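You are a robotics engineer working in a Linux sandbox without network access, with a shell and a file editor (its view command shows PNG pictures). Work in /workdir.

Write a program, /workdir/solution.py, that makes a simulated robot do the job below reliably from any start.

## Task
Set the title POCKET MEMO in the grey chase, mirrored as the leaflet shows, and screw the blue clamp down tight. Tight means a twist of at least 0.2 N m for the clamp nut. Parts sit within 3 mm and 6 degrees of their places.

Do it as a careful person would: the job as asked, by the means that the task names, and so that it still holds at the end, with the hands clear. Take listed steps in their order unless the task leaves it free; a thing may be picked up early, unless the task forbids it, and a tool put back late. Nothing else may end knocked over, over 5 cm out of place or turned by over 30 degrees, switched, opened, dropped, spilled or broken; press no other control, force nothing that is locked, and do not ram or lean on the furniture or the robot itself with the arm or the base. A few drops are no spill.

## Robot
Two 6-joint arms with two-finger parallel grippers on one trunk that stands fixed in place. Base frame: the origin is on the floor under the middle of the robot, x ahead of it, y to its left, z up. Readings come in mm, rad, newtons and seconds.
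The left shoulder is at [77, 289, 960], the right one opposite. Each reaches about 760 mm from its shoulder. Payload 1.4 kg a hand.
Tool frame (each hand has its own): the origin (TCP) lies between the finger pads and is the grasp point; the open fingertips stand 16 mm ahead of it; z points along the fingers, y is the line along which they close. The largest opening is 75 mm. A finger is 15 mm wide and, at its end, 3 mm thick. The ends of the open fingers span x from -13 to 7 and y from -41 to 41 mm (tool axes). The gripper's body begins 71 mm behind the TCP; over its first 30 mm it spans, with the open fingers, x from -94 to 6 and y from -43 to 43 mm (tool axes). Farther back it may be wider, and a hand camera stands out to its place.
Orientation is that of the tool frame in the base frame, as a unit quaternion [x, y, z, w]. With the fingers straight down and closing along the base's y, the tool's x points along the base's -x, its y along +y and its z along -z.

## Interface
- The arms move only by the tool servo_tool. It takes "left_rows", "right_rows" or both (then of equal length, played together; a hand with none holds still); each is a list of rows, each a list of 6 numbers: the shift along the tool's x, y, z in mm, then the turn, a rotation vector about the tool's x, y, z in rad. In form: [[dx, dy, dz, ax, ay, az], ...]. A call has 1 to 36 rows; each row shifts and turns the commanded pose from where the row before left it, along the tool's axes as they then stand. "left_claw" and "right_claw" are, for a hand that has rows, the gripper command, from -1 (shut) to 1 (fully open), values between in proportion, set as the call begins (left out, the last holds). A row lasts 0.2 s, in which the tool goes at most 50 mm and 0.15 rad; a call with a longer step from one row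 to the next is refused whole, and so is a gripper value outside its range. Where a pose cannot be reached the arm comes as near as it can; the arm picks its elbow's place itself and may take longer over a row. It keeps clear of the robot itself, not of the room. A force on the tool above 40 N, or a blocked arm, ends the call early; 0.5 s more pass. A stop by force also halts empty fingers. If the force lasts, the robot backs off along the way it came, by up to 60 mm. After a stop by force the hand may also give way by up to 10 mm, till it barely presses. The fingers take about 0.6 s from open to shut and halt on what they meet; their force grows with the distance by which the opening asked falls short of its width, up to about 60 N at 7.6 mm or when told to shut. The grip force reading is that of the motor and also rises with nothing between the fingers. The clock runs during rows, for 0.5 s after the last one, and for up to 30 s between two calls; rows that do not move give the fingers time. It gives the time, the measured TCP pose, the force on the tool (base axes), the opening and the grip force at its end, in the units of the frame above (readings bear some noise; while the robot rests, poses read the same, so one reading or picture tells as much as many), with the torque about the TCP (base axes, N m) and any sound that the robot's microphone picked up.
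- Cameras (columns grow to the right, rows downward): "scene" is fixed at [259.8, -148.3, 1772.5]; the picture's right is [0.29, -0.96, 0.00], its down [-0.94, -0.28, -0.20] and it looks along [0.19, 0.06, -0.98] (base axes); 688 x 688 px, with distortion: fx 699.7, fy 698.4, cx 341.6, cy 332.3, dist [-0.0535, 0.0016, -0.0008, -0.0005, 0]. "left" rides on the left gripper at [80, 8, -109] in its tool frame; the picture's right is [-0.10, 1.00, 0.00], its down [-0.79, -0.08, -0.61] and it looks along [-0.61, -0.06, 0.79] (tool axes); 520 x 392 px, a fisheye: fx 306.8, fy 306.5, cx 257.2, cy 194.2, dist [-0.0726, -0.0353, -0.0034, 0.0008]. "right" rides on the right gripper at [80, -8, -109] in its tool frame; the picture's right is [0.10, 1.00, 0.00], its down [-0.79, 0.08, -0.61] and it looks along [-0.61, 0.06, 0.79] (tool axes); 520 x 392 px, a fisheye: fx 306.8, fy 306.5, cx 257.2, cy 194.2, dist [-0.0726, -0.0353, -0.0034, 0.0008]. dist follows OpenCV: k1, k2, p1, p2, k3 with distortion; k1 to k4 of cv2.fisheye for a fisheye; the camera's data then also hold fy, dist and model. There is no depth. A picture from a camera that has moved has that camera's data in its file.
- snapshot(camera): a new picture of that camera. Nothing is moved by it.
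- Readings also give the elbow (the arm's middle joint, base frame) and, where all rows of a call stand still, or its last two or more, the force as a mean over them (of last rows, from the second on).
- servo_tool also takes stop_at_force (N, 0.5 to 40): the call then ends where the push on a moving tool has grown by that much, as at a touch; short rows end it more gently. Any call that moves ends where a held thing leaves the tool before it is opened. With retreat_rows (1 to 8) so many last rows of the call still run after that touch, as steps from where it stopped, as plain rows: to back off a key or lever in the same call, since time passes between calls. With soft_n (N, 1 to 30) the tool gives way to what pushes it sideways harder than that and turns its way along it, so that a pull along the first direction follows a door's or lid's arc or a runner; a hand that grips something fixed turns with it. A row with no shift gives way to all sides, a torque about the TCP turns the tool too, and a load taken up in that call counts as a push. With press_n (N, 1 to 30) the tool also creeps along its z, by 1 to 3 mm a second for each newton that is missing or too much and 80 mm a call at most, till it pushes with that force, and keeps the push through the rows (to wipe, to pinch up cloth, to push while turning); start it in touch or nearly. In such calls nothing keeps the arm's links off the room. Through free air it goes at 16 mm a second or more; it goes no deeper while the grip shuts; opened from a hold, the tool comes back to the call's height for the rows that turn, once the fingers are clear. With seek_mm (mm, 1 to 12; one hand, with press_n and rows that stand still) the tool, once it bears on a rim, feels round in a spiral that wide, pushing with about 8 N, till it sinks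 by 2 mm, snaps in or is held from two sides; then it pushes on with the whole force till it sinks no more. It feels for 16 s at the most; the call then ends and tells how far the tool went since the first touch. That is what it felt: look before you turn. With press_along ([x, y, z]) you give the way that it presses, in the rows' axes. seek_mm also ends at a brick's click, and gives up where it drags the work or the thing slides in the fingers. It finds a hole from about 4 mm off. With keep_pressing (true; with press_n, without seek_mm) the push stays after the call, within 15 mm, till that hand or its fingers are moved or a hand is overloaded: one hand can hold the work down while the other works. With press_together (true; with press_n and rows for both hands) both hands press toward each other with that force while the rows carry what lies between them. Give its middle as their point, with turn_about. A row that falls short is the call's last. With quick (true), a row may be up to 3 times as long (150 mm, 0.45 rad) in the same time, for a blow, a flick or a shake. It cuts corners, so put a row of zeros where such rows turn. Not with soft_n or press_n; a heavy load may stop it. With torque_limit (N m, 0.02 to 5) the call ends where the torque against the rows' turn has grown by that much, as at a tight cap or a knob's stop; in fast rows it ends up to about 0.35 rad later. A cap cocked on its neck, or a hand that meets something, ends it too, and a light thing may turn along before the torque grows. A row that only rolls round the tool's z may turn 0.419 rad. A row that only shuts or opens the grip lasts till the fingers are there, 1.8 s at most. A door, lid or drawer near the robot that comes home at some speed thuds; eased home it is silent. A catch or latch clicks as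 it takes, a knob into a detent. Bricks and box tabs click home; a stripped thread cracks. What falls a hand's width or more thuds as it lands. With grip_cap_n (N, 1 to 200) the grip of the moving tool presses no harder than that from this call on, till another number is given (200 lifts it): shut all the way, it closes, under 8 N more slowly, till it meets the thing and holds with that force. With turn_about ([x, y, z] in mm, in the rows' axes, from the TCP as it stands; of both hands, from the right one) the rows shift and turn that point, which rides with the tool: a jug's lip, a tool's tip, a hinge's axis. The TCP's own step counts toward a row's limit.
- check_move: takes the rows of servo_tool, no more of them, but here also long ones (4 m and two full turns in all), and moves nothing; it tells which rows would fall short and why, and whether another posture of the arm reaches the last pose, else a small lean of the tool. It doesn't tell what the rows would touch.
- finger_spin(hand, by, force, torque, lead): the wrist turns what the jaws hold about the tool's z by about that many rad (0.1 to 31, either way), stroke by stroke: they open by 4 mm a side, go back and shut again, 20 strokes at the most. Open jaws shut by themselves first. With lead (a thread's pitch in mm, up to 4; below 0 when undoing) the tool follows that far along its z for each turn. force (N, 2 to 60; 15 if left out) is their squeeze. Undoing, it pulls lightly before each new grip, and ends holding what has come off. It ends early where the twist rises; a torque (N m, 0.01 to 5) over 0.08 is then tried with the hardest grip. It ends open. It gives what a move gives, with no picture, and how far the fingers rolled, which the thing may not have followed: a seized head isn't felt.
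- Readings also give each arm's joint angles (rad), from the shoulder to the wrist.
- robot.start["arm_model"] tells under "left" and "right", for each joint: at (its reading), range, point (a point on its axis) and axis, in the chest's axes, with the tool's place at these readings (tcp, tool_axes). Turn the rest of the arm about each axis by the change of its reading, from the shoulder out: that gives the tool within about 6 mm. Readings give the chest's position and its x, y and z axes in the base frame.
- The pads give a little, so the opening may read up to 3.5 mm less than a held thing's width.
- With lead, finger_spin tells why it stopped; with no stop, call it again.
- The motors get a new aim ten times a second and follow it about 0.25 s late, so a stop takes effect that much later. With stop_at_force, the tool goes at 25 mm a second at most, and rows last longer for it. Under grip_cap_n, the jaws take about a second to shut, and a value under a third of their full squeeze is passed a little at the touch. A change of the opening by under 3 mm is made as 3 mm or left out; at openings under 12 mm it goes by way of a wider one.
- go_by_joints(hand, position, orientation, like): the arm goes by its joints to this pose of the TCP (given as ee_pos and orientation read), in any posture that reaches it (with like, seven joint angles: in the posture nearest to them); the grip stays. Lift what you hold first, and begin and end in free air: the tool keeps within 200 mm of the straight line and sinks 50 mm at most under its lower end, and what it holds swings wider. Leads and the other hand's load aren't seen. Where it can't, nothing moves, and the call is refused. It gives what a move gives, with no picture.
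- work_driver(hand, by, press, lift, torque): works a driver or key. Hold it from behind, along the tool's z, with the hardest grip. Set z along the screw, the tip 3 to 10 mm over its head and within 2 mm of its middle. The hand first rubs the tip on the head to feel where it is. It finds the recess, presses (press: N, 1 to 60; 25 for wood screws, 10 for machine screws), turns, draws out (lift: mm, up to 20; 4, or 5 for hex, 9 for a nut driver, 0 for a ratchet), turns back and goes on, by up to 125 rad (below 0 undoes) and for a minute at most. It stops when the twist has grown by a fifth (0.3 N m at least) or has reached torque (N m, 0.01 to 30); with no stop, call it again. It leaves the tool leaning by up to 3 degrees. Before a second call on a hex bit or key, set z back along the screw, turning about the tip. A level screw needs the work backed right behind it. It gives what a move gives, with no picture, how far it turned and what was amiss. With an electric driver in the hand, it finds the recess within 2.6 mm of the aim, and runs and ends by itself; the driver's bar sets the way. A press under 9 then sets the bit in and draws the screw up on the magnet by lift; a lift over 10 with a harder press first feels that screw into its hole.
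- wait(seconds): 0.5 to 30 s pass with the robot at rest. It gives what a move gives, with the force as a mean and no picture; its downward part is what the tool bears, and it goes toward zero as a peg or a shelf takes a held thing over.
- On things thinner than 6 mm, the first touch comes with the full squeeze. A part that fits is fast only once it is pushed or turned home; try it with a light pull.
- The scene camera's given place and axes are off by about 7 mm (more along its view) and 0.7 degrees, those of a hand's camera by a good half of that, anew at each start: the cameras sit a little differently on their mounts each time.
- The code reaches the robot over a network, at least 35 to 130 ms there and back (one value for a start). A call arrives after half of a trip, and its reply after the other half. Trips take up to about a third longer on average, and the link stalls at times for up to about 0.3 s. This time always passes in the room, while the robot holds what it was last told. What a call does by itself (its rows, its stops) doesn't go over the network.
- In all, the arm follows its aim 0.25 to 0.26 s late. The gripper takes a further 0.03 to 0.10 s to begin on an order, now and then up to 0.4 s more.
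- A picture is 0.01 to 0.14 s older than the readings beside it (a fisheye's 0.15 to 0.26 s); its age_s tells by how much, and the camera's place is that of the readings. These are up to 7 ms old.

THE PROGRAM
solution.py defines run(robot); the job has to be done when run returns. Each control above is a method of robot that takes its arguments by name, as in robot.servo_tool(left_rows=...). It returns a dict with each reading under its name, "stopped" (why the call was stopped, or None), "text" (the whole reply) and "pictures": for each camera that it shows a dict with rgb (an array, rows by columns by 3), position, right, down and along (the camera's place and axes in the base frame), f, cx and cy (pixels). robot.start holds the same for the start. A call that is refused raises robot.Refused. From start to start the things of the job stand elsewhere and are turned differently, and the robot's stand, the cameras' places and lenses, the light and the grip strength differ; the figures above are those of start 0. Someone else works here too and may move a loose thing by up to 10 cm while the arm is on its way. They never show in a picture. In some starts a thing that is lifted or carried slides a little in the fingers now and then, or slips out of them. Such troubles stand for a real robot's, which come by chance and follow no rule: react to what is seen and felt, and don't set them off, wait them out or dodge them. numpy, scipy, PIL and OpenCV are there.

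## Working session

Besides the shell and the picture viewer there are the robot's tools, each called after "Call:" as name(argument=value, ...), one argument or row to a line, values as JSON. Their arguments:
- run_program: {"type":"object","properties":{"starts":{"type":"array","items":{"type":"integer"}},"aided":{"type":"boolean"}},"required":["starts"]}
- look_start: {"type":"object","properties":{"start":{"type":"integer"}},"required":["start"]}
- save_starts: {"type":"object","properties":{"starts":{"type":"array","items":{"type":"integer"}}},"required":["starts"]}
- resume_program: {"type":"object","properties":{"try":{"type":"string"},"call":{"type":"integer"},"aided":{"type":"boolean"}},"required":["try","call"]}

Start 0 reads:
clock: 0.0
left_ee_pos: [316.4, 113.0, 959.8]
left_orientation: [0.002, 1.0, 0.003, 0.004]
left_wrist_force: [-0.3, 0.1, -0.4]
left_torque: [-0.02, 0.01, 0.0]
left_grip_width: 75.0
left_grasp_force: 0.1
left_joint angles: [0.562, 0.312, 0.0, 1.541, 1.285, 1.581, 0.559]
left_elbow: [146.0, 245.9, 1210.9]
right_ee_pos: [286.5, -563.0, 960.7]
right_orientation: [0.006, 1.0, -0.005, 0.002]
right_wrist_force: [0.0, 0.3, -0.7]
right_torque: [0.02, -0.02, -0.02]
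right_grip_width: 75.0
right_grasp_force: 0.0
right_joint angles: [-0.77, 0.4, 0.0, 1.417, 1.312, 1.576, -0.759]
right_elbow: [148.2, -385.9, 1202.9]
chest position: [-0.1, 0.1, 960.0]
chest axes: [[1.0, -0.0004, 0.0], [0.0004, 1.0, 0.0], [0.0, 0.0, 1.0]]
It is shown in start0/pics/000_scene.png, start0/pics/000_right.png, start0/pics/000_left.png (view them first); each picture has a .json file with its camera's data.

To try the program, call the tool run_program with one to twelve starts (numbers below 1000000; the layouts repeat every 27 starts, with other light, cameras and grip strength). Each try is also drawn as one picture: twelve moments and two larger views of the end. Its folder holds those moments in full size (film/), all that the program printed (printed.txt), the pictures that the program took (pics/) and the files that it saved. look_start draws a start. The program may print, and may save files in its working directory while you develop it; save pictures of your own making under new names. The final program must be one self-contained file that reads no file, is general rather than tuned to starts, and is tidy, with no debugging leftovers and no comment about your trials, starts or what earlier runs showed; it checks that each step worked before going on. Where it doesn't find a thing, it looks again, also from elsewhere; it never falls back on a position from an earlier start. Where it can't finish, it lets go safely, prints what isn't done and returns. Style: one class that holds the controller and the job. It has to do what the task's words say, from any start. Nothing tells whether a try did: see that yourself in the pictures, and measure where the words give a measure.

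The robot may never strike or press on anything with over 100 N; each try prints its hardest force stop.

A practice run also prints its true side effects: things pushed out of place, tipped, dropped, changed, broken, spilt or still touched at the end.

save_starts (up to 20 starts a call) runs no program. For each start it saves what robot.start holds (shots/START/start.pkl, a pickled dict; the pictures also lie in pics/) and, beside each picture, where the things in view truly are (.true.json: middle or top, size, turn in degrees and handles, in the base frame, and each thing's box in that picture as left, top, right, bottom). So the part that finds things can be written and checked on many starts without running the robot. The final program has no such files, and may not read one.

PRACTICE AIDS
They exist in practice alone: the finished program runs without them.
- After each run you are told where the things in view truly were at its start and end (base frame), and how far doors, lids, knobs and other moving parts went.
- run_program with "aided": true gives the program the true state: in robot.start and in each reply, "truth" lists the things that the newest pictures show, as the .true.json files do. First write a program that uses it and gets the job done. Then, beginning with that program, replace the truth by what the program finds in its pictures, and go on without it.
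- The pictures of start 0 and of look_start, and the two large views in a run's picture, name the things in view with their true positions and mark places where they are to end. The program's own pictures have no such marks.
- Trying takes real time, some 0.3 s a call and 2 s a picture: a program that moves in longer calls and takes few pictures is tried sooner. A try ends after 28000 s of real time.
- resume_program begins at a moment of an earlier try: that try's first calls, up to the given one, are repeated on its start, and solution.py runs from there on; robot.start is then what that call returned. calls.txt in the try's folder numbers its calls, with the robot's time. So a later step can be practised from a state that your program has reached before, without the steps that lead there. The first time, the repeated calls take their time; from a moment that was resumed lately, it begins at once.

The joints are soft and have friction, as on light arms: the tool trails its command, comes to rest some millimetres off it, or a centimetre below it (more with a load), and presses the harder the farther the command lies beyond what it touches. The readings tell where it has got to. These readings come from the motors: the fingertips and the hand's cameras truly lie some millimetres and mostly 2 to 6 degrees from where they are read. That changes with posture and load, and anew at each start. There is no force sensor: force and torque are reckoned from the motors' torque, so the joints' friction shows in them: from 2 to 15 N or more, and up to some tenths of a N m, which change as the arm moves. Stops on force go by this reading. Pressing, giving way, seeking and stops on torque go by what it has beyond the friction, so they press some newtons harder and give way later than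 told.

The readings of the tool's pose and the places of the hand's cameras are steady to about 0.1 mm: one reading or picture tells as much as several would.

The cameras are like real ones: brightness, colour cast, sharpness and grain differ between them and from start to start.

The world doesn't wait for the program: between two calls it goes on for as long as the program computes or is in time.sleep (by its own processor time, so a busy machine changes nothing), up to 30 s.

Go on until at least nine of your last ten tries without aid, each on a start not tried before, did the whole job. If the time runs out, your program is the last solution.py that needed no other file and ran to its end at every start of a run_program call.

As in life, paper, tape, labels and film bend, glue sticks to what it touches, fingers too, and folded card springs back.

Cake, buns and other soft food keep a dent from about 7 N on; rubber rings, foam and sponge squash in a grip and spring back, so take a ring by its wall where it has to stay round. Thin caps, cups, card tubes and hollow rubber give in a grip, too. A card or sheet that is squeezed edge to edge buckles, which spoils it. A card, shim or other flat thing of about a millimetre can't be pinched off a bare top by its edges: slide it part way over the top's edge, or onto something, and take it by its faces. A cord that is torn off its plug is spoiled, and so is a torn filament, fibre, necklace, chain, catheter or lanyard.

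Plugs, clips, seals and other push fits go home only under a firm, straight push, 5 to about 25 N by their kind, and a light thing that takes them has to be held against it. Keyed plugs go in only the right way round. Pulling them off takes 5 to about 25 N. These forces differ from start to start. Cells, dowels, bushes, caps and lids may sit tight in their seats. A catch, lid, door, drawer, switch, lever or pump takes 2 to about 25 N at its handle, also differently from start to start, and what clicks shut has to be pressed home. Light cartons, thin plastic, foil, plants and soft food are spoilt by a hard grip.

```bash
cd /workdir; ls -laR . | head -50; cat start0/pics/*.json; nproc; free -g; python3 -c "import cv2, numpy, scipy; print(cv2.__version__, numpy.__version__, scipy.__version__)"
```

```text
.:
total 16
drwxr-xr-x  4 agent agent 4096 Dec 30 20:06 .
drwxr-xr-x 22 root  root  4096 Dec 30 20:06 ..
drwxr-xr-x  2 agent agent 4096 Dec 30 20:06 pics
drwxr-xr-x  3 agent agent 4096 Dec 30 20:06 start0

./pics:
total 8
drwxr-xr-x 2 agent agent 4096 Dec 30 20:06 .
drwxr-xr-x 4 agent agent 4096 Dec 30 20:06 ..

./start0:
total 12
drwxr-xr-x 3 agent agent 4096 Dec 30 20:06 .
drwxr-xr-x 4 agent agent 4096 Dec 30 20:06 ..
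drwxr-xr-x 2 agent agent 4096 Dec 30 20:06 pics

./start0/pics:
total 1404
drwxr-xr-x 2 agent agent   4096 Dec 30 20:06 .
drwxr-xr-x 3 agent agent   4096 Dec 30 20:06 ..
-rw-r--r-- 1 agent agent    275 Jan  1  1970 000_left.json
-rw-r--r-- 1 agent agent 338755 Jan  1  1970 000_left.png
-rw-r--r-- 1 agent agent    273 Jan  1  1970 000_right.json
-rw-r--r-- 1 agent agent 321533 Jan  1  1970 000_right.png
-rw-r--r-- 1 agent agent    276 Jan  1  1970 000_scene.json
-rw-r--r-- 1 agent agent 752019 Jan  1  1970 000_scene.png
{"position": [234.7, 120.3, 1067.8], "right": [0.1008, 0.9949, 0.0058], "down": [0.7819, -0.0829, 0.6179], "along": [0.6151, -0.0578, -0.7863], "f": 306.8, "cx": 257.2, "cy": 194.2, "fy": 306.5, "dist": [-0.0726, -0.0353, -0.0034, 0.0008], "model": "fisheye", "age_s": 0.205}{"position": [205.8, -568.8, 1069.9], "right": [-0.0864, 0.9962, -0.0127], "down": [0.7857, 0.076, 0.614], "along": [0.6126, 0.043, -0.7893], "f": 306.8, "cx": 257.2, "cy": 194.2, "fy": 306.5, "dist": [-0.0726, -0.0353, -0.0034, 0.0008], "model": "fisheye", "age_s": 0.224}{"position": [259.8, -148.3, 1772.5], "right": [0.2859, -0.9582, 0.0], "down": [-0.9397, -0.2804, -0.1958], "along": [0.1876, 0.056, -0.9806], "f": 699.7, "cx": 341.6, "cy": 332.3, "fy": 698.4, "dist": [-0.0535, 0.0016, -0.0008, -0.0005, 0], "model": "radial", "age_s": 0.113}2
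               total        used        free      shared  buff/cache   available
Mem:               3           0           3           0           0           3
Swap:              0           0           0
4.12.0 2.3.5 1.16.1
```

View /workdir/start0/pics/000_scene.png

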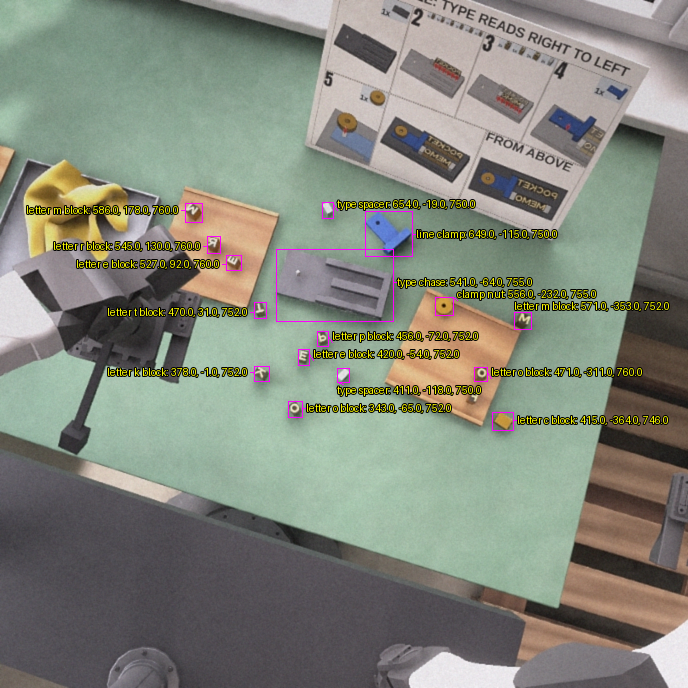

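View /workdir/start0/pics/000_left.png

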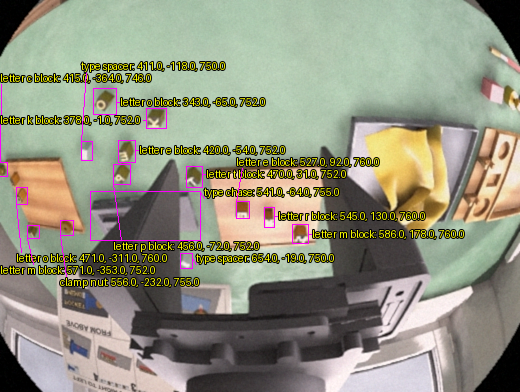

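View /workdir/start0/pics/000_right.png

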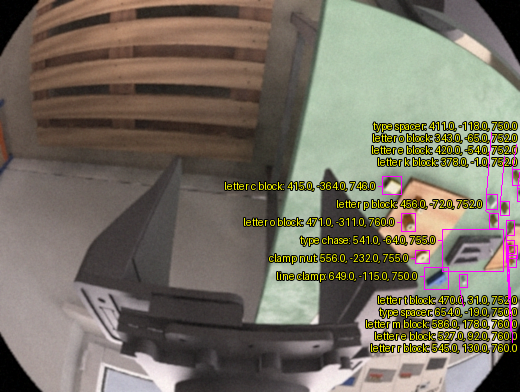

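Call:
save_starts(
  starts=[0,1,2,3,4,5,6,7,8,9,10,11,12,13,14,15,16,17,18,19],
)

```text
shots/0: start.pkl, pics/000_scene.true.json, pics/000_right.true.json, pics/000_left.true.json
shots/1: start.pkl, pics/000_scene.true.json, pics/000_right.true.json, pics/000_left.true.json
shots/2: start.pkl, pics/000_scene.true.json, pics/000_right.true.json, pics/000_left.true.json
shots/3: start.pkl, pics/000_scene.true.json, pics/000_right.true.json, pics/000_left.true.json
shots/4: start.pkl, pics/000_scene.true.json, pics/000_right.true.json, pics/000_left.true.json
shots/5: start.pkl, pics/000_scene.true.json, pics/000_right.true.json, pics/000_left.true.json
shots/6: start.pkl, pics/000_scene.true.json, pics/000_right.true.json, pics/000_left.true.json
shots/7: start.pkl, pics/000_scene.true.json, pics/000_right.true.json, pics/000_left.true.json
shots/8: start.pkl, pics/000_scene.true.json, pics/000_right.true.json, pics/000_left.true.json
shots/9: start.pkl, pics/000_scene.true.json, pics/000_right.true.json, pics/000_left.true.json
shots/10: start.pkl, pics/000_scene.true.json, pics/000_right.true.json, pics/000_left.true.json
shots/11: start.pkl, pics/000_scene.true.json, pics/000_right.true.json, pics/000_left.true.json
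shots/12: start.pkl, pics/000_scene.true.json, pics/000_right.true.json, pics/000_left.true.json
shots/13: start.pkl, pics/000_scene.true.json, pics/000_right.true.json, pics/000_left.true.json
shots/14: start.pkl, pics/000_scene.true.json, pics/000_right.true.json, pics/000_left.true.json
shots/15: start.pkl, pics/000_scene.true.json, pics/000_right.true.json, pics/000_left.true.json
shots/16: start.pkl, pics/000_scene.true.json, pics/000_right.true.json, pics/000_left.true.json
shots/17: start.pkl, pics/000_scene.true.json, pics/000_right.true.json, pics/000_left.true.json
shots/18: start.pkl, pics/000_scene.true.json, pics/000_right.true.json, pics/000_left.true.json
shots/19: start.pkl, pics/000_scene.true.json, pics/000_right.true.json, pics/000_left.true.json
```

Call:
save_starts(
  starts=[20,21,22,23,24,25,26,27,28,29,30,31,32,33,34,35,36,37,38,39],
)

```text
shots/20: start.pkl, pics/000_scene.true.json, pics/000_right.true.json, pics/000_left.true.json
shots/21: start.pkl, pics/000_scene.true.json, pics/000_right.true.json, pics/000_left.true.json
shots/22: start.pkl, pics/000_scene.true.json, pics/000_right.true.json, pics/000_left.true.json
shots/23: start.pkl, pics/000_scene.true.json, pics/000_right.true.json, pics/000_left.true.json
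shots/24: start.pkl, pics/000_scene.true.json, pics/000_right.true.json, pics/000_left.true.json
shots/25: start.pkl, pics/000_scene.true.json, pics/000_right.true.json, pics/000_left.true.json
shots/26: start.pkl, pics/000_scene.true.json, pics/000_right.true.json, pics/000_left.true.json
shots/27: start.pkl, pics/000_scene.true.json, pics/000_right.true.json, pics/000_left.true.json
shots/28: start.pkl, pics/000_scene.true.json, pics/000_right.true.json, pics/000_left.true.json
shots/29: start.pkl, pics/000_scene.true.json, pics/000_right.true.json, pics/000_left.true.json
shots/30: start.pkl, pics/000_scene.true.json, pics/000_right.true.json, pics/000_left.true.json
shots/31: start.pkl, pics/000_scene.true.json, pics/000_right.true.json, pics/000_left.true.json
shots/32: start.pkl, pics/000_scene.true.json, pics/000_right.true.json, pics/000_left.true.json
shots/33: start.pkl, pics/000_scene.true.json, pics/000_right.true.json, pics/000_left.true.json
shots/34: start.pkl, pics/000_scene.true.json, pics/000_right.true.json, pics/000_left.true.json
shots/35: start.pkl, pics/000_scene.true.json, pics/000_right.true.json, pics/000_left.true.json
shots/36: start.pkl, pics/000_scene.true.json, pics/000_right.true.json, pics/000_left.true.json
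shots/37: start.pkl, pics/000_scene.true.json, pics/000_right.true.json, pics/000_left.true.json
shots/38: start.pkl, pics/000_scene.true.json, pics/000_right.true.json, pics/000_left.true.json
shots/39: start.pkl, pics/000_scene.true.json, pics/000_right.true.json, pics/000_left.true.json
```

```bash
cd /workdir; ls -R shots/0; cat shots/0/pics/000_scene.true.json; python3 -c "
import pickle
d=pickle.load(open('shots/0/start.pkl','rb'))
for k,v in d.items():
    if k=='pictures':
        for c,p in v.items(): print(c,{a:(b if a!='rgb' else b.shape) for a,b in p.items()})
    else: print(k,':',v)
"
```

```text
shots/0:
pics
start.pkl

shots/0/pics:
000_left.json
000_left.png
000_left.true.json
000_right.json
000_right.png
000_right.true.json
000_scene.json
000_scene.png
000_scene.true.json
{"time_s": 0.0, "things": [{"name": "type chase", "centre": [541.0, -64.0, 755.0], "size": [166.0, 72.0, 30.0], "yaw": -88.0, "tilt": 0, "foot_top_z": [740.0, 770.0], "box": [276, 249, 393, 321]}, {"name": "letter p block", "centre": [456.0, -72.0, 752.0], "size": [12.0, 17.0, 23.0], "yaw": 122.0, "tilt": 0, "foot_top_z": [740.0, 763.0], "box": [317, 331, 328, 346]}, {"name": "letter o block", "centre": [471.0, -311.0, 760.0], "size": [14.0, 17.0, 23.0], "yaw": -76.0, "tilt": 0, "foot_top_z": [748.0, 771.0], "box": [474, 367, 487, 381]}, {"name": "letter c block", "centre": [415.0, -364.0, 746.0], "size": [13.0, 17.0, 23.0], "yaw": -179.0, "tilt": 90, "foot_top_z": [740.0, 753.0], "box": [492, 412, 513, 430]}, {"name": "letter k block", "centre": [378.0, -1.0, 752.0], "size": [13.0, 17.0, 23.0], "yaw": -11.0, "tilt": 0, "foot_top_z": [740.0, 763.0], "box": [254, 366, 269, 381]}, {"name": "letter e block", "centre": [420.0, -54.0, 752.0], "size": [12.0, 17.0, 23.0], "yaw": 92.0, "tilt":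 0, "foot_top_z": [740.0, 763.0], "box": [298, 349, 309, 365]}, {"name": "letter t block", "centre": [470.0, 31.0, 752.0], "size": [12.0, 17.0, 23.0], "yaw": 121.0, "tilt": 0, "foot_top_z": [740.0, 763.0], "box": [254, 302, 266, 318]}, {"name": "type spacer", "centre": [654.0, -19.0, 750.0], "size": [9.0, 17.0, 20.0], "yaw": -44.0, "tilt": 0, "foot_top_z": [740.0, 760.0], "box": [322, 202, 333, 218]}, {"name": "letter m block", "centre": [586.0, 178.0, 760.0], "size": [16.0, 17.0, 23.0], "yaw": 72.0, "tilt": 0, "foot_top_z": [748.0, 771.0], "box": [185, 203, 202, 222]}, {"name": "letter e block", "centre": [527.0, 92.0, 760.0], "size": [12.0, 17.0, 23.0], "yaw": 169.0, "tilt": 0, "foot_top_z": [748.0, 771.0], "box": [226, 255, 241, 270]}, {"name": "letter m block", "centre": [571.0, -353.0, 752.0], "size": [16.0, 17.0, 23.0], "yaw": -98.0, "tilt": 0, "foot_top_z": [740.0, 763.0], "box": [514, 312, 531, 329]}, {"name": "letter o block", "centre": [343.0, -65.0, 752.0], "size": [14.0, 17.0, 23.0], "yaw": 138.0, "tilt": 0, "foot_top_z": [740.0, 763.0], "box": [288, 401, 302, 417]}, {"name": "type spacer", "centre": [411.0, -118.0, 750.0], "size": [9.0, 17.0, 20.0], "yaw": -115.0, "tilt": 0, "foot_top_z": [740.0, 760.0], "box": [337, 368, 349, 382]}, {"name": "line clamp", "centre": [649.0, -115.0, 750.0], "size": [64.0, 48.0, 20.0], "yaw": -121.0, "tilt": 0, "foot_top_z": [740.0, 760.0], "box": [365, 211, 412, 256]}, {"name": "clamp nut", "centre": [556.0, -232.0, 755.0], "size": [26.0, 26.0, 13.0], "yaw": 81.0, "tilt": 3, "foot_top_z": [748.0, 762.0], "box": [435, 297, 453, 315]}, {"name": "letter r block", "centre": [545.0, 130.0, 760.0], "size": [13.0, 17.0, 23.0], "yaw": -90.0, "tilt": 0, "foot_top_z": [748.0, 771.0], "box": [207, 236, 220, 253]}]}stopped : None
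text : clock: 0.0
left_ee_pos: [316.4, 113.0, 959.8]
left_orientation: [0.002, 1.0, 0.003, 0.004]
left_wrist_force: [-0.3, 0.1, -0.4]
left_torque: [-0.02, 0.01, 0.0]
left_grip_width: 75.0
left_grasp_force: 0.1
left_joint angles: [0.562, 0.312, 0.0, 1.541, 1.285, 1.581, 0.559]
left_elbow: [146.0, 245.9, 1210.9]
right_ee_pos: [286.5, -563.0, 960.7]
right_orientation: [0.006, 1.0, -0.005, 0.002]
right_wrist_force: [0.0, 0.3, -0.7]
right_torque: [0.02, -0.02, -0.02]
right_grip_width: 75.0
right_grasp_force: 0.0
right_joint angles: [-0.77, 0.4, 0.0, 1.417, 1.312, 1.576, -0.759]
right_elbow: [148.2, -385.9, 1202.9]
chest position: [-0.1, 0.1, 960.0]
chest axes: [[1.0, -0.0004, 0.0], [0.0004, 1.0, 0.0], [0.0, 0.0, 1.0]]
clock : 0.0
left_ee_pos : [316.4, 113.0, 959.8]
left_orientation : [0.002, 1.0, 0.003, 0.004]
left_wrist_force : [-0.3, 0.1, -0.4]
left_torque : [-0.02, 0.01, 0.0]
left_grip_width : 75.0
left_grasp_force : 0.1
left_joint angles : [0.562, 0.312, 0.0, 1.541, 1.285, 1.581, 0.559]
left_elbow : [146.0, 245.9, 1210.9]
right_ee_pos : [286.5, -563.0, 960.7]
right_orientation : [0.006, 1.0, -0.005, 0.002]
right_wrist_force : [0.0, 0.3, -0.7]
right_torque : [0.02, -0.02, -0.02]
right_grip_width : 75.0
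right_grasp_force : 0.0
right_joint angles : [-0.77, 0.4, 0.0, 1.417, 1.312, 1.576, -0.759]
right_elbow : [148.2, -385.9, 1202.9]
chest position : [-0.1, 0.1, 960.0]
chest axes : [[1.0, -0.0004, 0.0], [0.0004, 1.0, 0.0], [0.0, 0.0, 1.0]]
scene {'position': array([ 259.8, -148.3, 1772.5]), 'right': array([ 0.2859, -0.9582,  0.    ]), 'down': array([-0.9397, -0.2804, -0.1958]), 'along': array([ 0.1876,  0.056 , -0.9806]), 'f': 699.7, 'cx': 341.6, 'cy': 332.3, 'fy': 698.4, 'dist': array([-0.0535,  0.0016, -0.0008, -0.0005,  0.    ]), 'model': 'radial', 'age_s': 0.113, 'rgb': (688, 688, 3)}
right {'position': array([ 205.8, -568.8, 1069.9]), 'right': array([-0.0864,  0.9962, -0.0127]), 'down': array([0.7857, 0.076 , 0.614 ]), 'along': array([ 0.6126,  0.043 , -0.7893]), 'f': 306.8, 'cx': 257.2, 'cy': 194.2, 'fy': 306.5, 'dist': array([-0.0726, -0.0353, -0.0034,  0.0008]), 'model': 'fisheye', 'age_s': 0.224, 'rgb': (392, 520, 3)}
left {'position': array([ 234.7,  120.3, 1067.8]), 'right': array([0.1008, 0.9949, 0.0058]), 'down': array([ 0.7819, -0.0829,  0.6179]), 'along': array([ 0.6151, -0.0578, -0.7863]), 'f': 306.8, 'cx': 257.2, 'cy': 194.2, 'fy': 306.5, 'dist': array([-0.0726, -0.0353, -0.0034,  0.0008]), 'model': 'fisheye', 'age_s': 0.205, 'rgb': (392, 520, 3)}
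arm_model : {'left': {'at': [0.56147, 0.31241, 0.0, 1.54165, 1.28404, 1.58074, 0.55851], 'range': [[-2.58309, 3.01942], [-1.53589, 2.05949], [0.0, 0.0], [0.03491, 3.05433], [-1.53589, 1.53589], [0.03491, 3.10669], [-2.05949, 2.05949]], 'point': [[60.0, 300.0, -40.9], [76.9, 289.3, 0.0], [76.9, 289.3, 0.0], [145.6, 246.1, 251.2], [358.9, 111.9, 240.3], [392.6, 90.8, 166.4], [359.4, 112.1, 131.0]], 'axis': [[0.0, 0.0, -1.0], [0.5325, 0.8465, 0.0], [0.0, 0.0, 0.0], [0.5325, 0.8465, 0.0], [0.5325, 0.8465, 0.0], [0.8465, -0.5325, 0.0034], [-0.0082, -0.0066, 0.9999]], 'slides': [False, False, False, False, False, False, False], 'tcp': [316.5, 113.1, -0.3], 'tool_axes': [[-1.0, 0.0029, -0.0081], [0.0029, 1.0, 0.0067], [0.0082, 0.0066, -0.9999]]}, 'right': {'at': [-0.76952, 0.40055, 0.0, 1.41773, 1.31266, 1.57603, -0.75852], 'range': [[-2.58309, 3.01942], [-1.53589, 2.05949], [0.0, 0.0], [0.03491, 3.05433], [-1.53589, 1.53589], [0.03491, 3.10669], [-2.05949, 2.05949]], 'point': [[60.0, -300.0, -40.9], [74.4, -313.9, 0.0], [74.4, -313.9, 0.0], [148.3, -385.5, 243.1], [329.5, -561.0, 241.3], [358.4, -589.1, 167.7], [330.2, -562.0, 132.0]], 'axis': [[0.0, 0.0, 1.0], [0.6958, 0.7183, 0.0], [0.0, 0.0, 0.0], [0.6958, 0.7183, 0.0], [0.6958, 0.7183, 0.0], [-0.7182, 0.6957, -0.0106], [0.004, -0.0111, -0.9999]], 'slides': [False, False, False, False, False, False, False], 'tcp': [286.7, -562.9, 0.8], 'tool_axes': [[-0.9999, 0.011, -0.0042], [0.0111, 0.9999, -0.0111], [0.004, -0.0111, -0.9999]]}}
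```

```bash
cd /workdir; mkdir -p v; python3 -c "
import cv2,pickle
d=pickle.load(open('shots/0/start.pkl','rb'))
im=d['scene']['rgb'][:,:,::-1] if 'scene' in d else d['pictures']['scene']['rgb'][:,:,::-1]
print(d.keys())
cv2.imwrite('v/a.png',cv2.resize(im[0:240,290:660],None,fx=4,fy=4,interpolation=cv2.INTER_CUBIC))
cv2.imwrite('v/b.png',cv2.resize(im[170:440,170:550],None,fx=4,fy=4,interpolation=cv2.INTER_CUBIC))
"
```

```text
dict_keys(['stopped', 'text', 'clock', 'left_ee_pos', 'left_orientation', 'left_wrist_force', 'left_torque', 'left_grip_width', 'left_grasp_force', 'left_joint angles', 'left_elbow', 'right_ee_pos', 'right_orientation', 'right_wrist_force', 'right_torque', 'right_grip_width', 'right_grasp_force', 'right_joint angles', 'right_elbow', 'chest position', 'chest axes', 'pictures', 'arm_model'])
```

View /workdir/v/a.png

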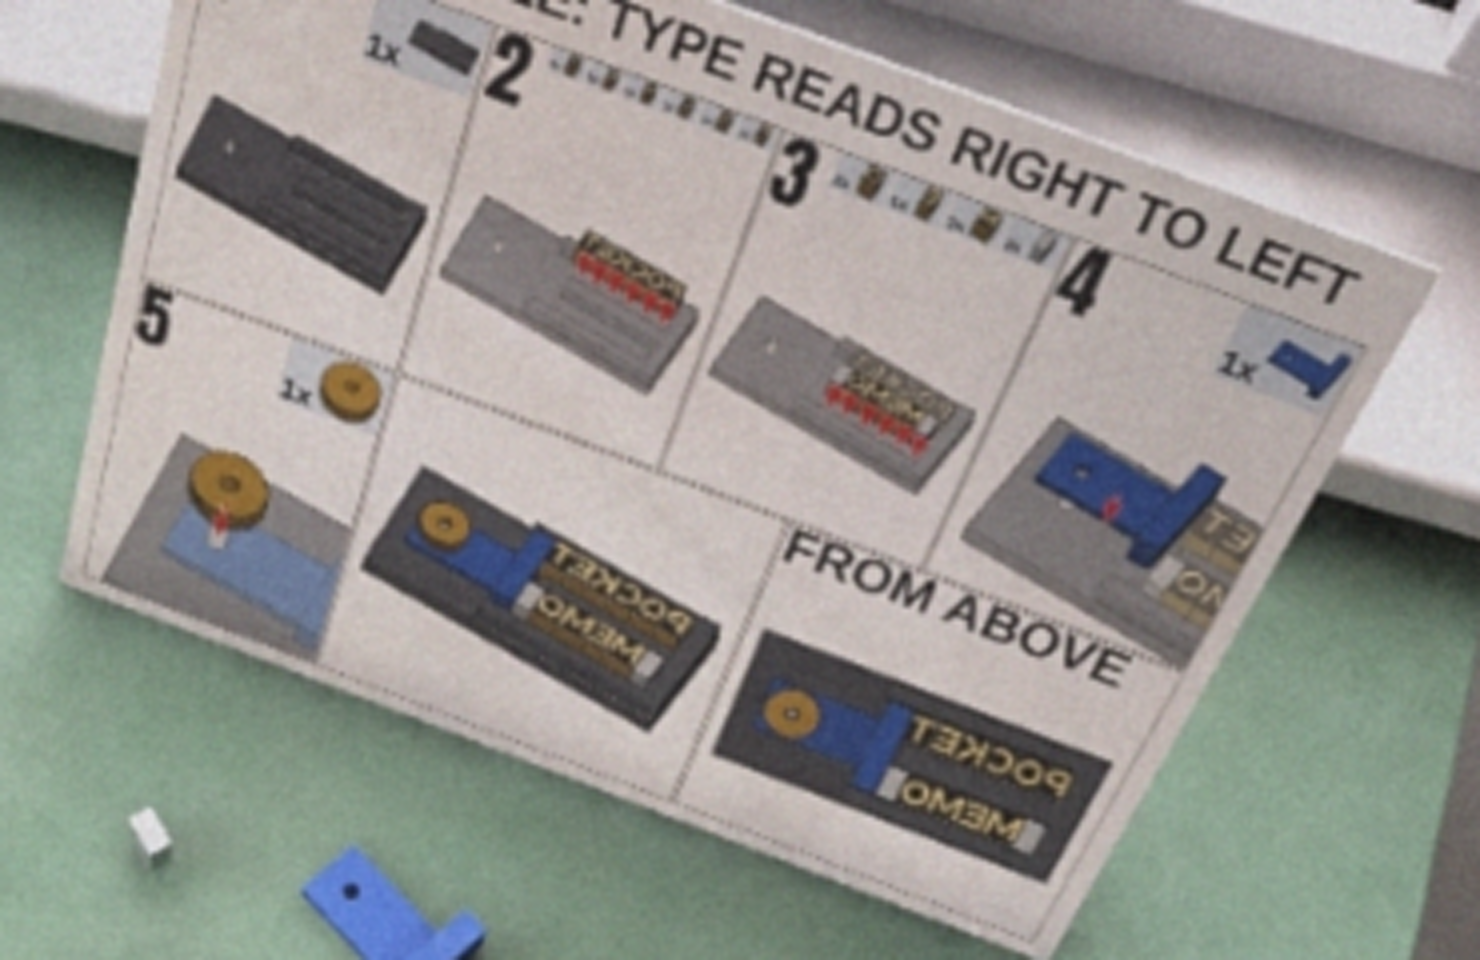

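View /workdir/v/b.png

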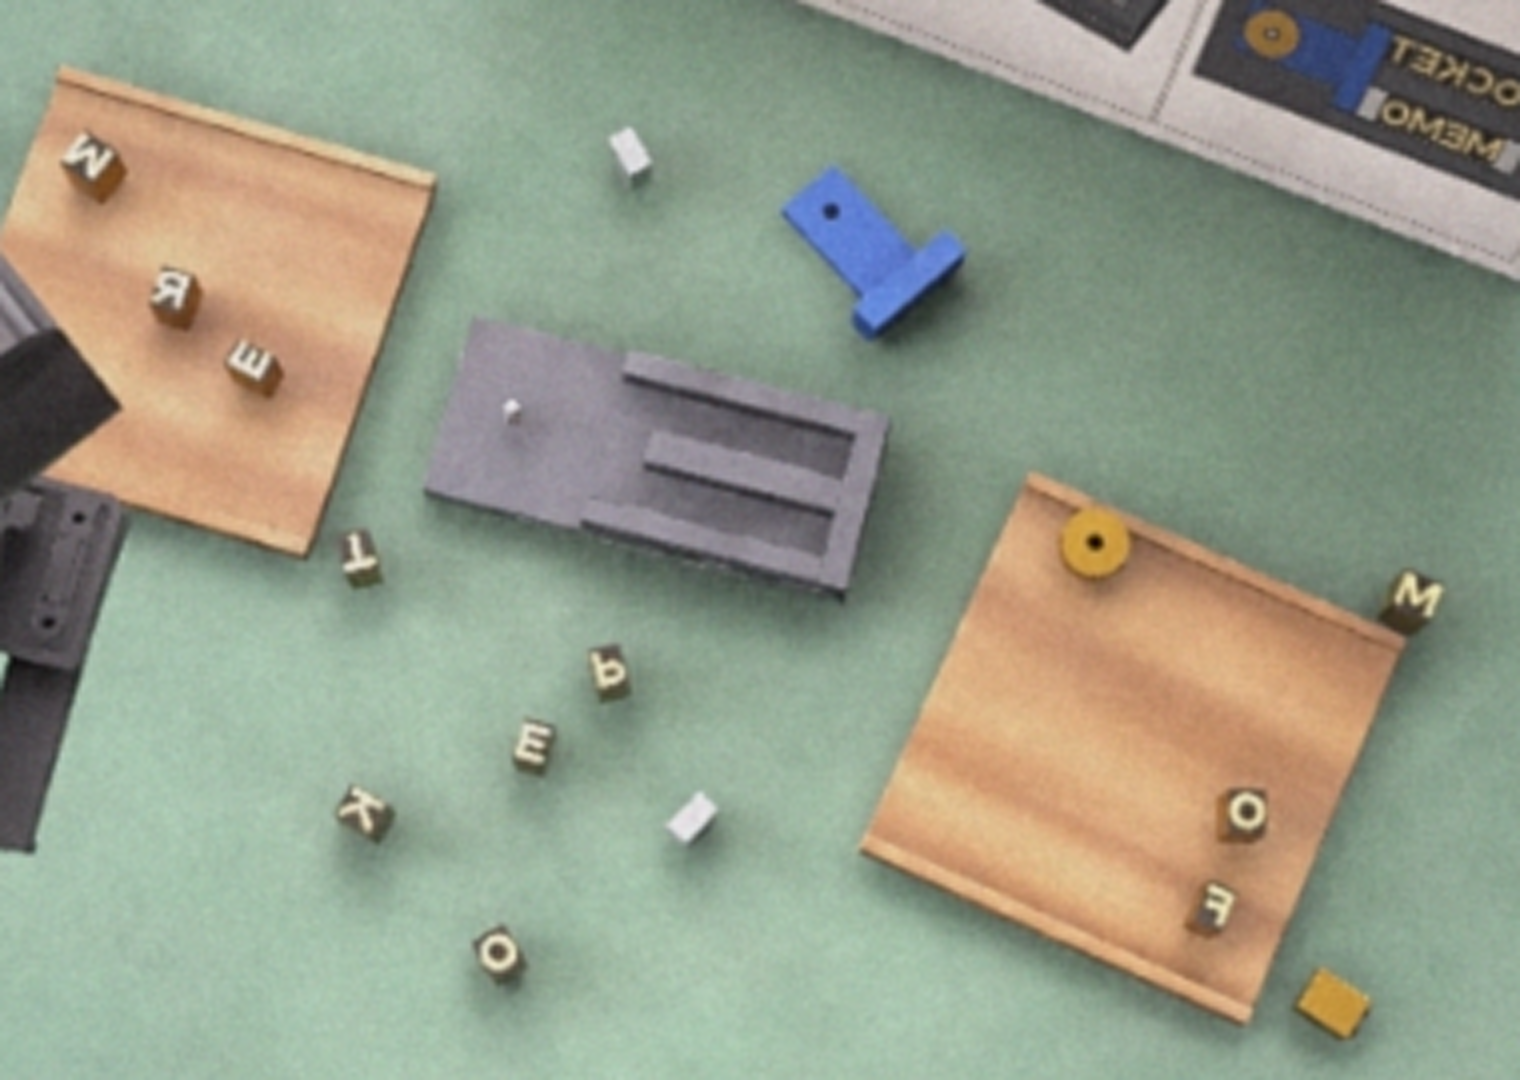

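```bash
cd /workdir; python3 -c "
import json
for s in range(0,28):
    t=json.load(open(f'shots/{s}/pics/000_scene.true.json'))['things']
    allt={}
    print('== start',s, len(t))
    print('  '+'; '.join(f\"{x['name'].replace('letter ','').replace(' block','').replace('type ','')} {int(x['centre'][0])},{int(x['centre'][1])},{int(x['foot_top_z'][0])} y{int(x['yaw'])}\"+(f\" T{x['tilt']}\" if x['tilt'] else '') for x in t))
"
```

```text
== start 0 16
  chase 541,-64,740 y-88; p 456,-72,740 y122; o 471,-311,748 y-76; c 415,-364,740 y-179 T90; k 378,-1,740 y-11; e 420,-54,740 y92; t 470,31,740 y121; spacer 654,-19,740 y-44; m 586,178,748 y72; e 527,92,748 y169; m 571,-353,740 y-98; o 343,-65,740 y138; spacer 411,-118,740 y-115; line clamp 649,-115,740 y-121; clamp nut 556,-232,748 y81 T3; r 545,130,748 y-90
== start 1 16
  chase 465,76,740 y-90; p 365,-81,740 y108; o 288,88,740 y180; c 486,-64,748 y-114; k 511,292,748 y-151; e 564,-9,740 y-169; t 411,243,748 y125; spacer 590,78,740 y-55; m 584,236,740 y164; e 441,-243,740 y-67; m 647,106,740 y87; o 584,147,740 y65; spacer 603,114,740 y-67; line clamp 381,28,740 y-175; clamp nut 638,-53,740 y10; f 447,-168,748 y-90
== start 2 16
  chase 391,71,740 y-93; p 465,44,740 y-75; o 465,-40,740 y-171; c 353,-273,740 y-23; k 285,138,740 y-130; e 619,16,740 y99; t 605,-29,740 y-167; spacer 663,-118,740 y118; m 533,-59,740 y-63; e 662,51,740 y-172; m 482,-147,748 y76; o 663,269,740 y-179; spacer 524,-246,748 y175; line clamp 526,46,740 y-61; clamp nut 420,-91,740 y132; eraser 320,533,740 y-90
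== start 3 16
  chase 362,-129,740 y89; p 447,-288,748 y-79; o 528,-413,740 y-5 T90; c 427,-78,740 y-167; k 508,77,748 y174; e 642,-42,740 y-10; t 503,-103,740 y162; spacer 428,-143,740 y173; m 465,-55,740 y-1; e 598,11,740 y10; m 561,-257,748 y-7; o 456,24,740 y-172 T90; spacer 331,-16,740 y-75; line clamp 274,121,740 y-128; clamp nut 614,-260,740 y-46; r 495,130,748 y-90
== start 4 16
  chase 472,69,740 y-74; p 623,-142,740 y-176; o 497,-57,748 y-160; c 366,5,740 y-2; k 312,53,740 y-68; e 652,195,740 y93; t 482,-110,748 y71; spacer 590,280,740 y-80; m 444,239,748 y-135; e 551,-215,740 y-5; m 503,-292,740 y66; o 332,254,740 y-4; spacer 368,-175,740 y40; line clamp 656,326,740 y93; clamp nut 640,55,740 y167; f 471,-176,748 y-86
== start 5 16
  chase 462,89,740 y98; p 646,78,740 y-127; o 284,-75,740 y-143; c 608,-163,740 y88; k 517,234,748 y141; e 581,344,748 y-51; t 416,232,740 y178; spacer 549,-18,740 y-12; m 563,113,740 y-15; e 580,70,740 y-144; m 635,-13,740 y120; o 379,44,740 y-25; spacer 481,-216,740 y126 T90; line clamp 312,207,740 y80; clamp nut 381,-19,740 y-131; f 447,-168,748 y-90
== start 6 16
  chase 519,87,740 y-99; p 508,-83,748 y117; o 367,75,740 y-148; c 426,63,740 y174; k 702,299,740 y-84; e 385,237,740 y11; t 660,66,740 y-158; spacer 323,329,740 y-63; m 660,22,740 y-143; e 542,217,748 y-29; m 499,-241,740 y-41; o 668,176,740 y-129; spacer 365,-43,740 y168; line clamp 610,138,740 y-90; clamp nut 399,138,740 y-86; r 547,280,748 y-96
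== start 7 16
  chase 535,-64,740 y-5; p 410,46,740 y141; o 589,-143,740 y-90; c 468,-226,748 y-117; k 630,117,740 y84; e 299,-50,740 y-71; t 454,-169,740 y8 T90; spacer 515,113,748 y25; m 486,-141,740 y-101; e 368,45,740 y50; m 337,-208,740 y-168; o 267,114,740 y-38; spacer 450,43,740 y1; line clamp 516,35,740 y-7; clamp nut 364,-64,740 y18; eraser 270,533,740 y-90
== start 8 16
  chase 467,33,740 y-83; p 382,-221,740 y51; o 618,-217,740 y-26; c 611,43,740 y166; k 575,226,748 y-175; e 568,25,740 y-94; t 323,108,740 y134; spacer 607,-106,740 y-63; m 576,58,740 y40; e 459,-352,740 y157; m 628,-34,740 y59; o 359,-71,740 y-166; spacer 387,-120,740 y165; line clamp 294,-23,740 y29; clamp nut 578,-296,740 y-152; f 447,-218,748 y-90
== start 9 16
  chase 435,-62,740 y-1; p 685,56,740 y121; o 560,55,748 y143; c 499,-378,740 y131; k 331,86,740 y-55; e 606,168,748 y-102; t 516,-128,740 y-132; spacer 665,-166,740 y-172; m 370,-183,740 y-4; e 422,-174,740 y112; m 614,-97,740 y-152; o 401,42,740 y163; spacer 591,-223,748 y26; line clamp 593,-25,740 y118; clamp nut 545,-286,748 y155; eraser 320,483,740 y-90
== start 10 16
  chase 408,-54,740 y152; p 566,63,740 y86; o 541,-1,740 y-144; c 560,-354,740 y114; k 590,-14,740 y-56; e 532,-107,740 y-43; t 607,62,740 y91; spacer 281,201,740 y-108; m 597,136,740 y154; e 551,-298,748 y-116; m 350,-206,740 y179; o 377,156,740 y76 T90; spacer 403,-352,740 y22; line clamp 589,-87,740 y105; clamp nut 413,64,740 y144; f 465,-278,748 y-87
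== start 11 16
  chase 457,-21,740 y-96; p 602,-148,740 y110; o 340,-211,740 y52; c 504,-158,748 y-113; k 540,44,740 y-46; e 376,164,740 y-38; t 579,-79,740 y-128; spacer 560,-11,740 y55; m 441,150,748 y-16; e 488,114,748 y-96; m 526,-53,740 y0; o 601,-4,740 y-57; spacer 425,108,748 y74; line clamp 334,-49,740 y-97; clamp nut 379,-126,740 y21; f 447,-268,748 y-90
== start 12 16
  chase 480,91,740 y-92; p 411,80,740 y142; o 324,-100,740 y-160; c 438,218,748 y148; k 603,272,740 y-173; e 349,146,740 y-34; t 598,148,740 y-84; spacer 364,338,740 y-24; m 614,212,740 y-63; e 356,-23,740 y79; m 285,72,740 y45; o 522,188,740 y-6 T90; spacer 346,40,740 y69; line clamp 585,72,740 y115; clamp nut 457,-35,735 y-50 T37; f 447,-168,748 y-90
== start 13 16
  chase 515,76,740 y-90; p 362,129,740 y-35; o 663,-43,740 y168; c 446,180,740 y-53; k 631,253,740 y159; e 584,105,740 y-24; t 632,144,740 y173; spacer 698,275,740 y47; m 567,262,748 y145; e 409,-222,740 y7; m 429,94,740 y72; o 581,143,740 y99; spacer 513,-237,740 y96; line clamp 638,32,740 y132; clamp nut 368,-8,740 y-8; eraser 320,633,740 y-90
== start 14 16
  chase 462,-72,740 y-105; p 380,-115,740 y74; o 639,-135,740 y-101; c 307,-149,740 y-137; k 462,65,740 y53; e 288,59,740 y112; t 409,111,740 y-137; spacer 619,204,748 y-5; m 578,-154,740 y-137; e 351,-192,740 y23; m 632,-198,740 y88; o 512,90,748 y-107; spacer 402,54,740 y-24; line clamp 580,-20,740 y6; clamp nut 570,-81,740 y-46; f 447,-318,748 y-90
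== start 15 16
  chase 465,-33,740 y-93; p 348,47,740 y57; o 564,77,740 y-13; c 588,-114,740 y-65; k 610,68,740 y143; e 535,-82,740 y179; t 460,273,740 y8 T90; spacer 642,-56,740 y31; m 328,208,740 y-71; e 475,-258,748 y-50; m 311,-89,740 y143; o 360,135,740 y-154; spacer 381,-27,740 y36; line clamp 564,-23,740 y-171; clamp nut 556,-214,740 y157; board 417,-244,740 y-74
== start 16 16
  chase 423,-14,740 y-7; p 455,-360,748 y-122; o 573,-240,740 y-113; c 576,-323,740 y38; k 592,-42,740 y-178; e 620,83,740 y76; t 429,196,748 y99; spacer 406,-233,748 y-53; m 388,-96,740 y-51; e 667,-207,740 y19; m 335,-157,740 y105; o 646,-1,740 y153; spacer 538,-14,740 y-169; line clamp 452,-133,740 y-63; clamp nut 524,-172,740 y59; f 402,-349,748 y-98
== start 17 16
  chase 427,24,740 y121; p 654,-155,740 y2; o 539,-266,740 y-81; c 544,-115,748 y-92; k 608,146,740 y-59; e 438,-150,748 y173; t 324,-90,740 y-43; spacer 275,177,740 y-164; m 596,182,740 y5; e 305,121,740 y-2; m 505,-94,748 y-134; o 551,128,740 y115 T90; spacer 352,-145,740 y81; line clamp 581,70,740 y125; clamp nut 589,-259,740 y-45; f 447,-218,748 y-90
== start 18 16
  chase 468,-81,740 y-94; p 637,51,740 y-103; o 498,-418,740 y-38; c 367,17,740 y-11; k 560,22,740 y49; e 370,-101,740 y175; t 376,116,740 y151; spacer 514,-251,748 y0; m 316,110,740 y140; e 399,-174,740 y-153; m 344,-251,740 y177; o 389,-20,740 y159; spacer 324,-362,740 y-110; line clamp 580,-97,740 y-11; clamp nut 464,-256,748 y176; f 476,-334,748 y-90
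== start 19 16
  chase 378,57,740 y138; p 476,-63,740 y-131; o 518,-220,748 y-112; c 508,-22,740 y62; k 529,238,748 y87; e 487,126,740 y-175; t 642,-22,740 y-26; spacer 361,224,740 y8; m 634,162,740 y-8; e 326,-71,740 y118; m 348,-163,740 y55; o 489,34,740 y-74; spacer 502,78,740 y-76; line clamp 580,63,740 y-53; clamp nut 594,-30,740 y106; r 495,230,748 y-90
== start 20 16
  chase 488,-82,740 y-7; p 263,-147,740 y11; o 531,158,748 y19; c 640,-202,740 y-11; k 358,195,740 y-2; e 432,-9,740 y6; t 480,148,748 y-154; spacer 586,71,740 y-168; m 496,-5,740 y-105; e 276,-43,740 y-40; m 396,-368,740 y-100; o 623,66,740 y43; spacer 535,-319,740 y39; line clamp 512,53,740 y-171; clamp nut 619,-20,740 y25; eraser 270,533,740 y-90
== start 21 16
  chase 465,26,740 y-90; p 525,-81,740 y-162; o 652,-93,740 y35; c 340,-100,740 y115; k 640,214,740 y-46; e 547,18,740 y67; t 360,152,740 y-92; spacer 366,-54,740 y63; m 597,-48,740 y104; e 463,-292,740 y129; m 387,8,740 y73; o 654,46,740 y134; spacer 504,-276,740 y-94; line clamp 570,85,740 y42; clamp nut 335,33,740 y22; f 447,-218,748 y-90
== start 22 16
  chase 457,86,740 y-89; p 311,-206,740 y27 T90; o 368,125,740 y92; c 450,-184,748 y95; k 447,270,748 y-14; e 556,58,740 y1; t 379,320,740 y75; spacer 619,90,740 y-128; m 371,164,740 y136; e 423,-86,748 y-8; m 380,-169,748 y-98; o 612,312,740 y-160; spacer 347,18,740 y-24; line clamp 543,135,740 y-102; clamp nut 537,-252,740 y78; f 359,-210,748 y-70
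== start 23 16
  chase 343,96,740 y178; p 473,-309,740 y107; o 622,120,740 y110; c 431,16,740 y-146; k 635,179,740 y-2; e 484,43,740 y47; t 510,0,740 y6; spacer 482,89,740 y-58; m 432,279,748 y-165; e 299,186,740 y132; m 526,37,740 y156; o 442,177,748 y-58; spacer 601,53,740 y-34; line clamp 625,-87,740 y74; clamp nut 520,95,740 y90; f 447,-218,748 y-90
== start 24 16
  chase 402,-28,740 y-174; p 304,-164,740 y37; o 394,112,740 y-164; c 519,-51,740 y154; k 396,46,740 y-148; e 624,-32,740 y9; t 684,178,740 y-166; spacer 516,306,748 y24; m 447,324,740 y22 T90; e 291,134,740 y-79; m 586,-62,740 y-107; o 349,206,740 y-152; spacer 467,-327,740 y166; line clamp 498,61,740 y2; clamp nut 291,-101,740 y-178; f 447,-218,748 y-90
== start 25 16
  chase 449,109,740 y-134; p 639,-147,740 y-109; o 564,182,740 y-18; c 606,162,740 y-164; k 548,403,748 y24; e 463,421,740 y-107 T90; t 546,228,740 y77 T90; spacer 542,334,748 y-65; m 657,149,740 y98; e 369,-181,740 y-61; m 344,-57,740 y-122; o 631,115,740 y-108; spacer 597,68,740 y-137; line clamp 633,-59,740 y-1; clamp nut 459,-47,748 y101; f 447,-118,748 y-90
== start 26 16
  chase 407,28,740 y166; p 597,-24,740 y-39; o 357,-245,740 y-37; c 663,-181,740 y176; k 531,171,748 y151; e 610,143,740 y177; t 605,188,740 y157 T90; spacer 520,-28,740 y-88; m 314,-92,740 y-114; e 386,-54,740 y-111; m 519,-337,740 y-25; o 523,15,740 y-135; spacer 246,23,740 y-124; line clamp 538,-75,740 y1; clamp nut 464,-96,740 y179; f 447,-268,748 y-90
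== start 27 16
  chase 541,-64,740 y-88; p 456,-72,740 y122; o 471,-311,748 y-76; c 415,-364,740 y-179 T90; k 378,-1,740 y-11; e 420,-54,740 y92; t 470,31,740 y121; spacer 654,-19,740 y-44; m 586,178,748 y72; e 527,92,748 y169; m 571,-353,740 y-98; o 343,-65,740 y138; spacer 411,-118,740 y-115; line clamp 649,-115,740 y-121; clamp nut 556,-232,748 y81 T3; eraser 320,483,740 y-90
```

```bash
cd /workdir; python3 -c "
import cv2,pickle,numpy as np
for k in range(3):
    ims=[]
    for s in range(1+k*9,10+k*9):
        d=pickle.load(open(f'shots/{s}/start.pkl','rb'))
        im=d['pictures']['scene']['rgb'][:,:,::-1].copy()
        cv2.putText(im,str(s),(10,30),0,1,(0,0,255),2)
        ims.append(cv2.resize(im,(620,620),interpolation=cv2.INTER_AREA))
    cv2.imwrite(f'v/m{k}.png',np.vstack([np.hstack(ims[i*3:i*3+3]) for i in range(3)]))
"
```

```text
(no output)
```

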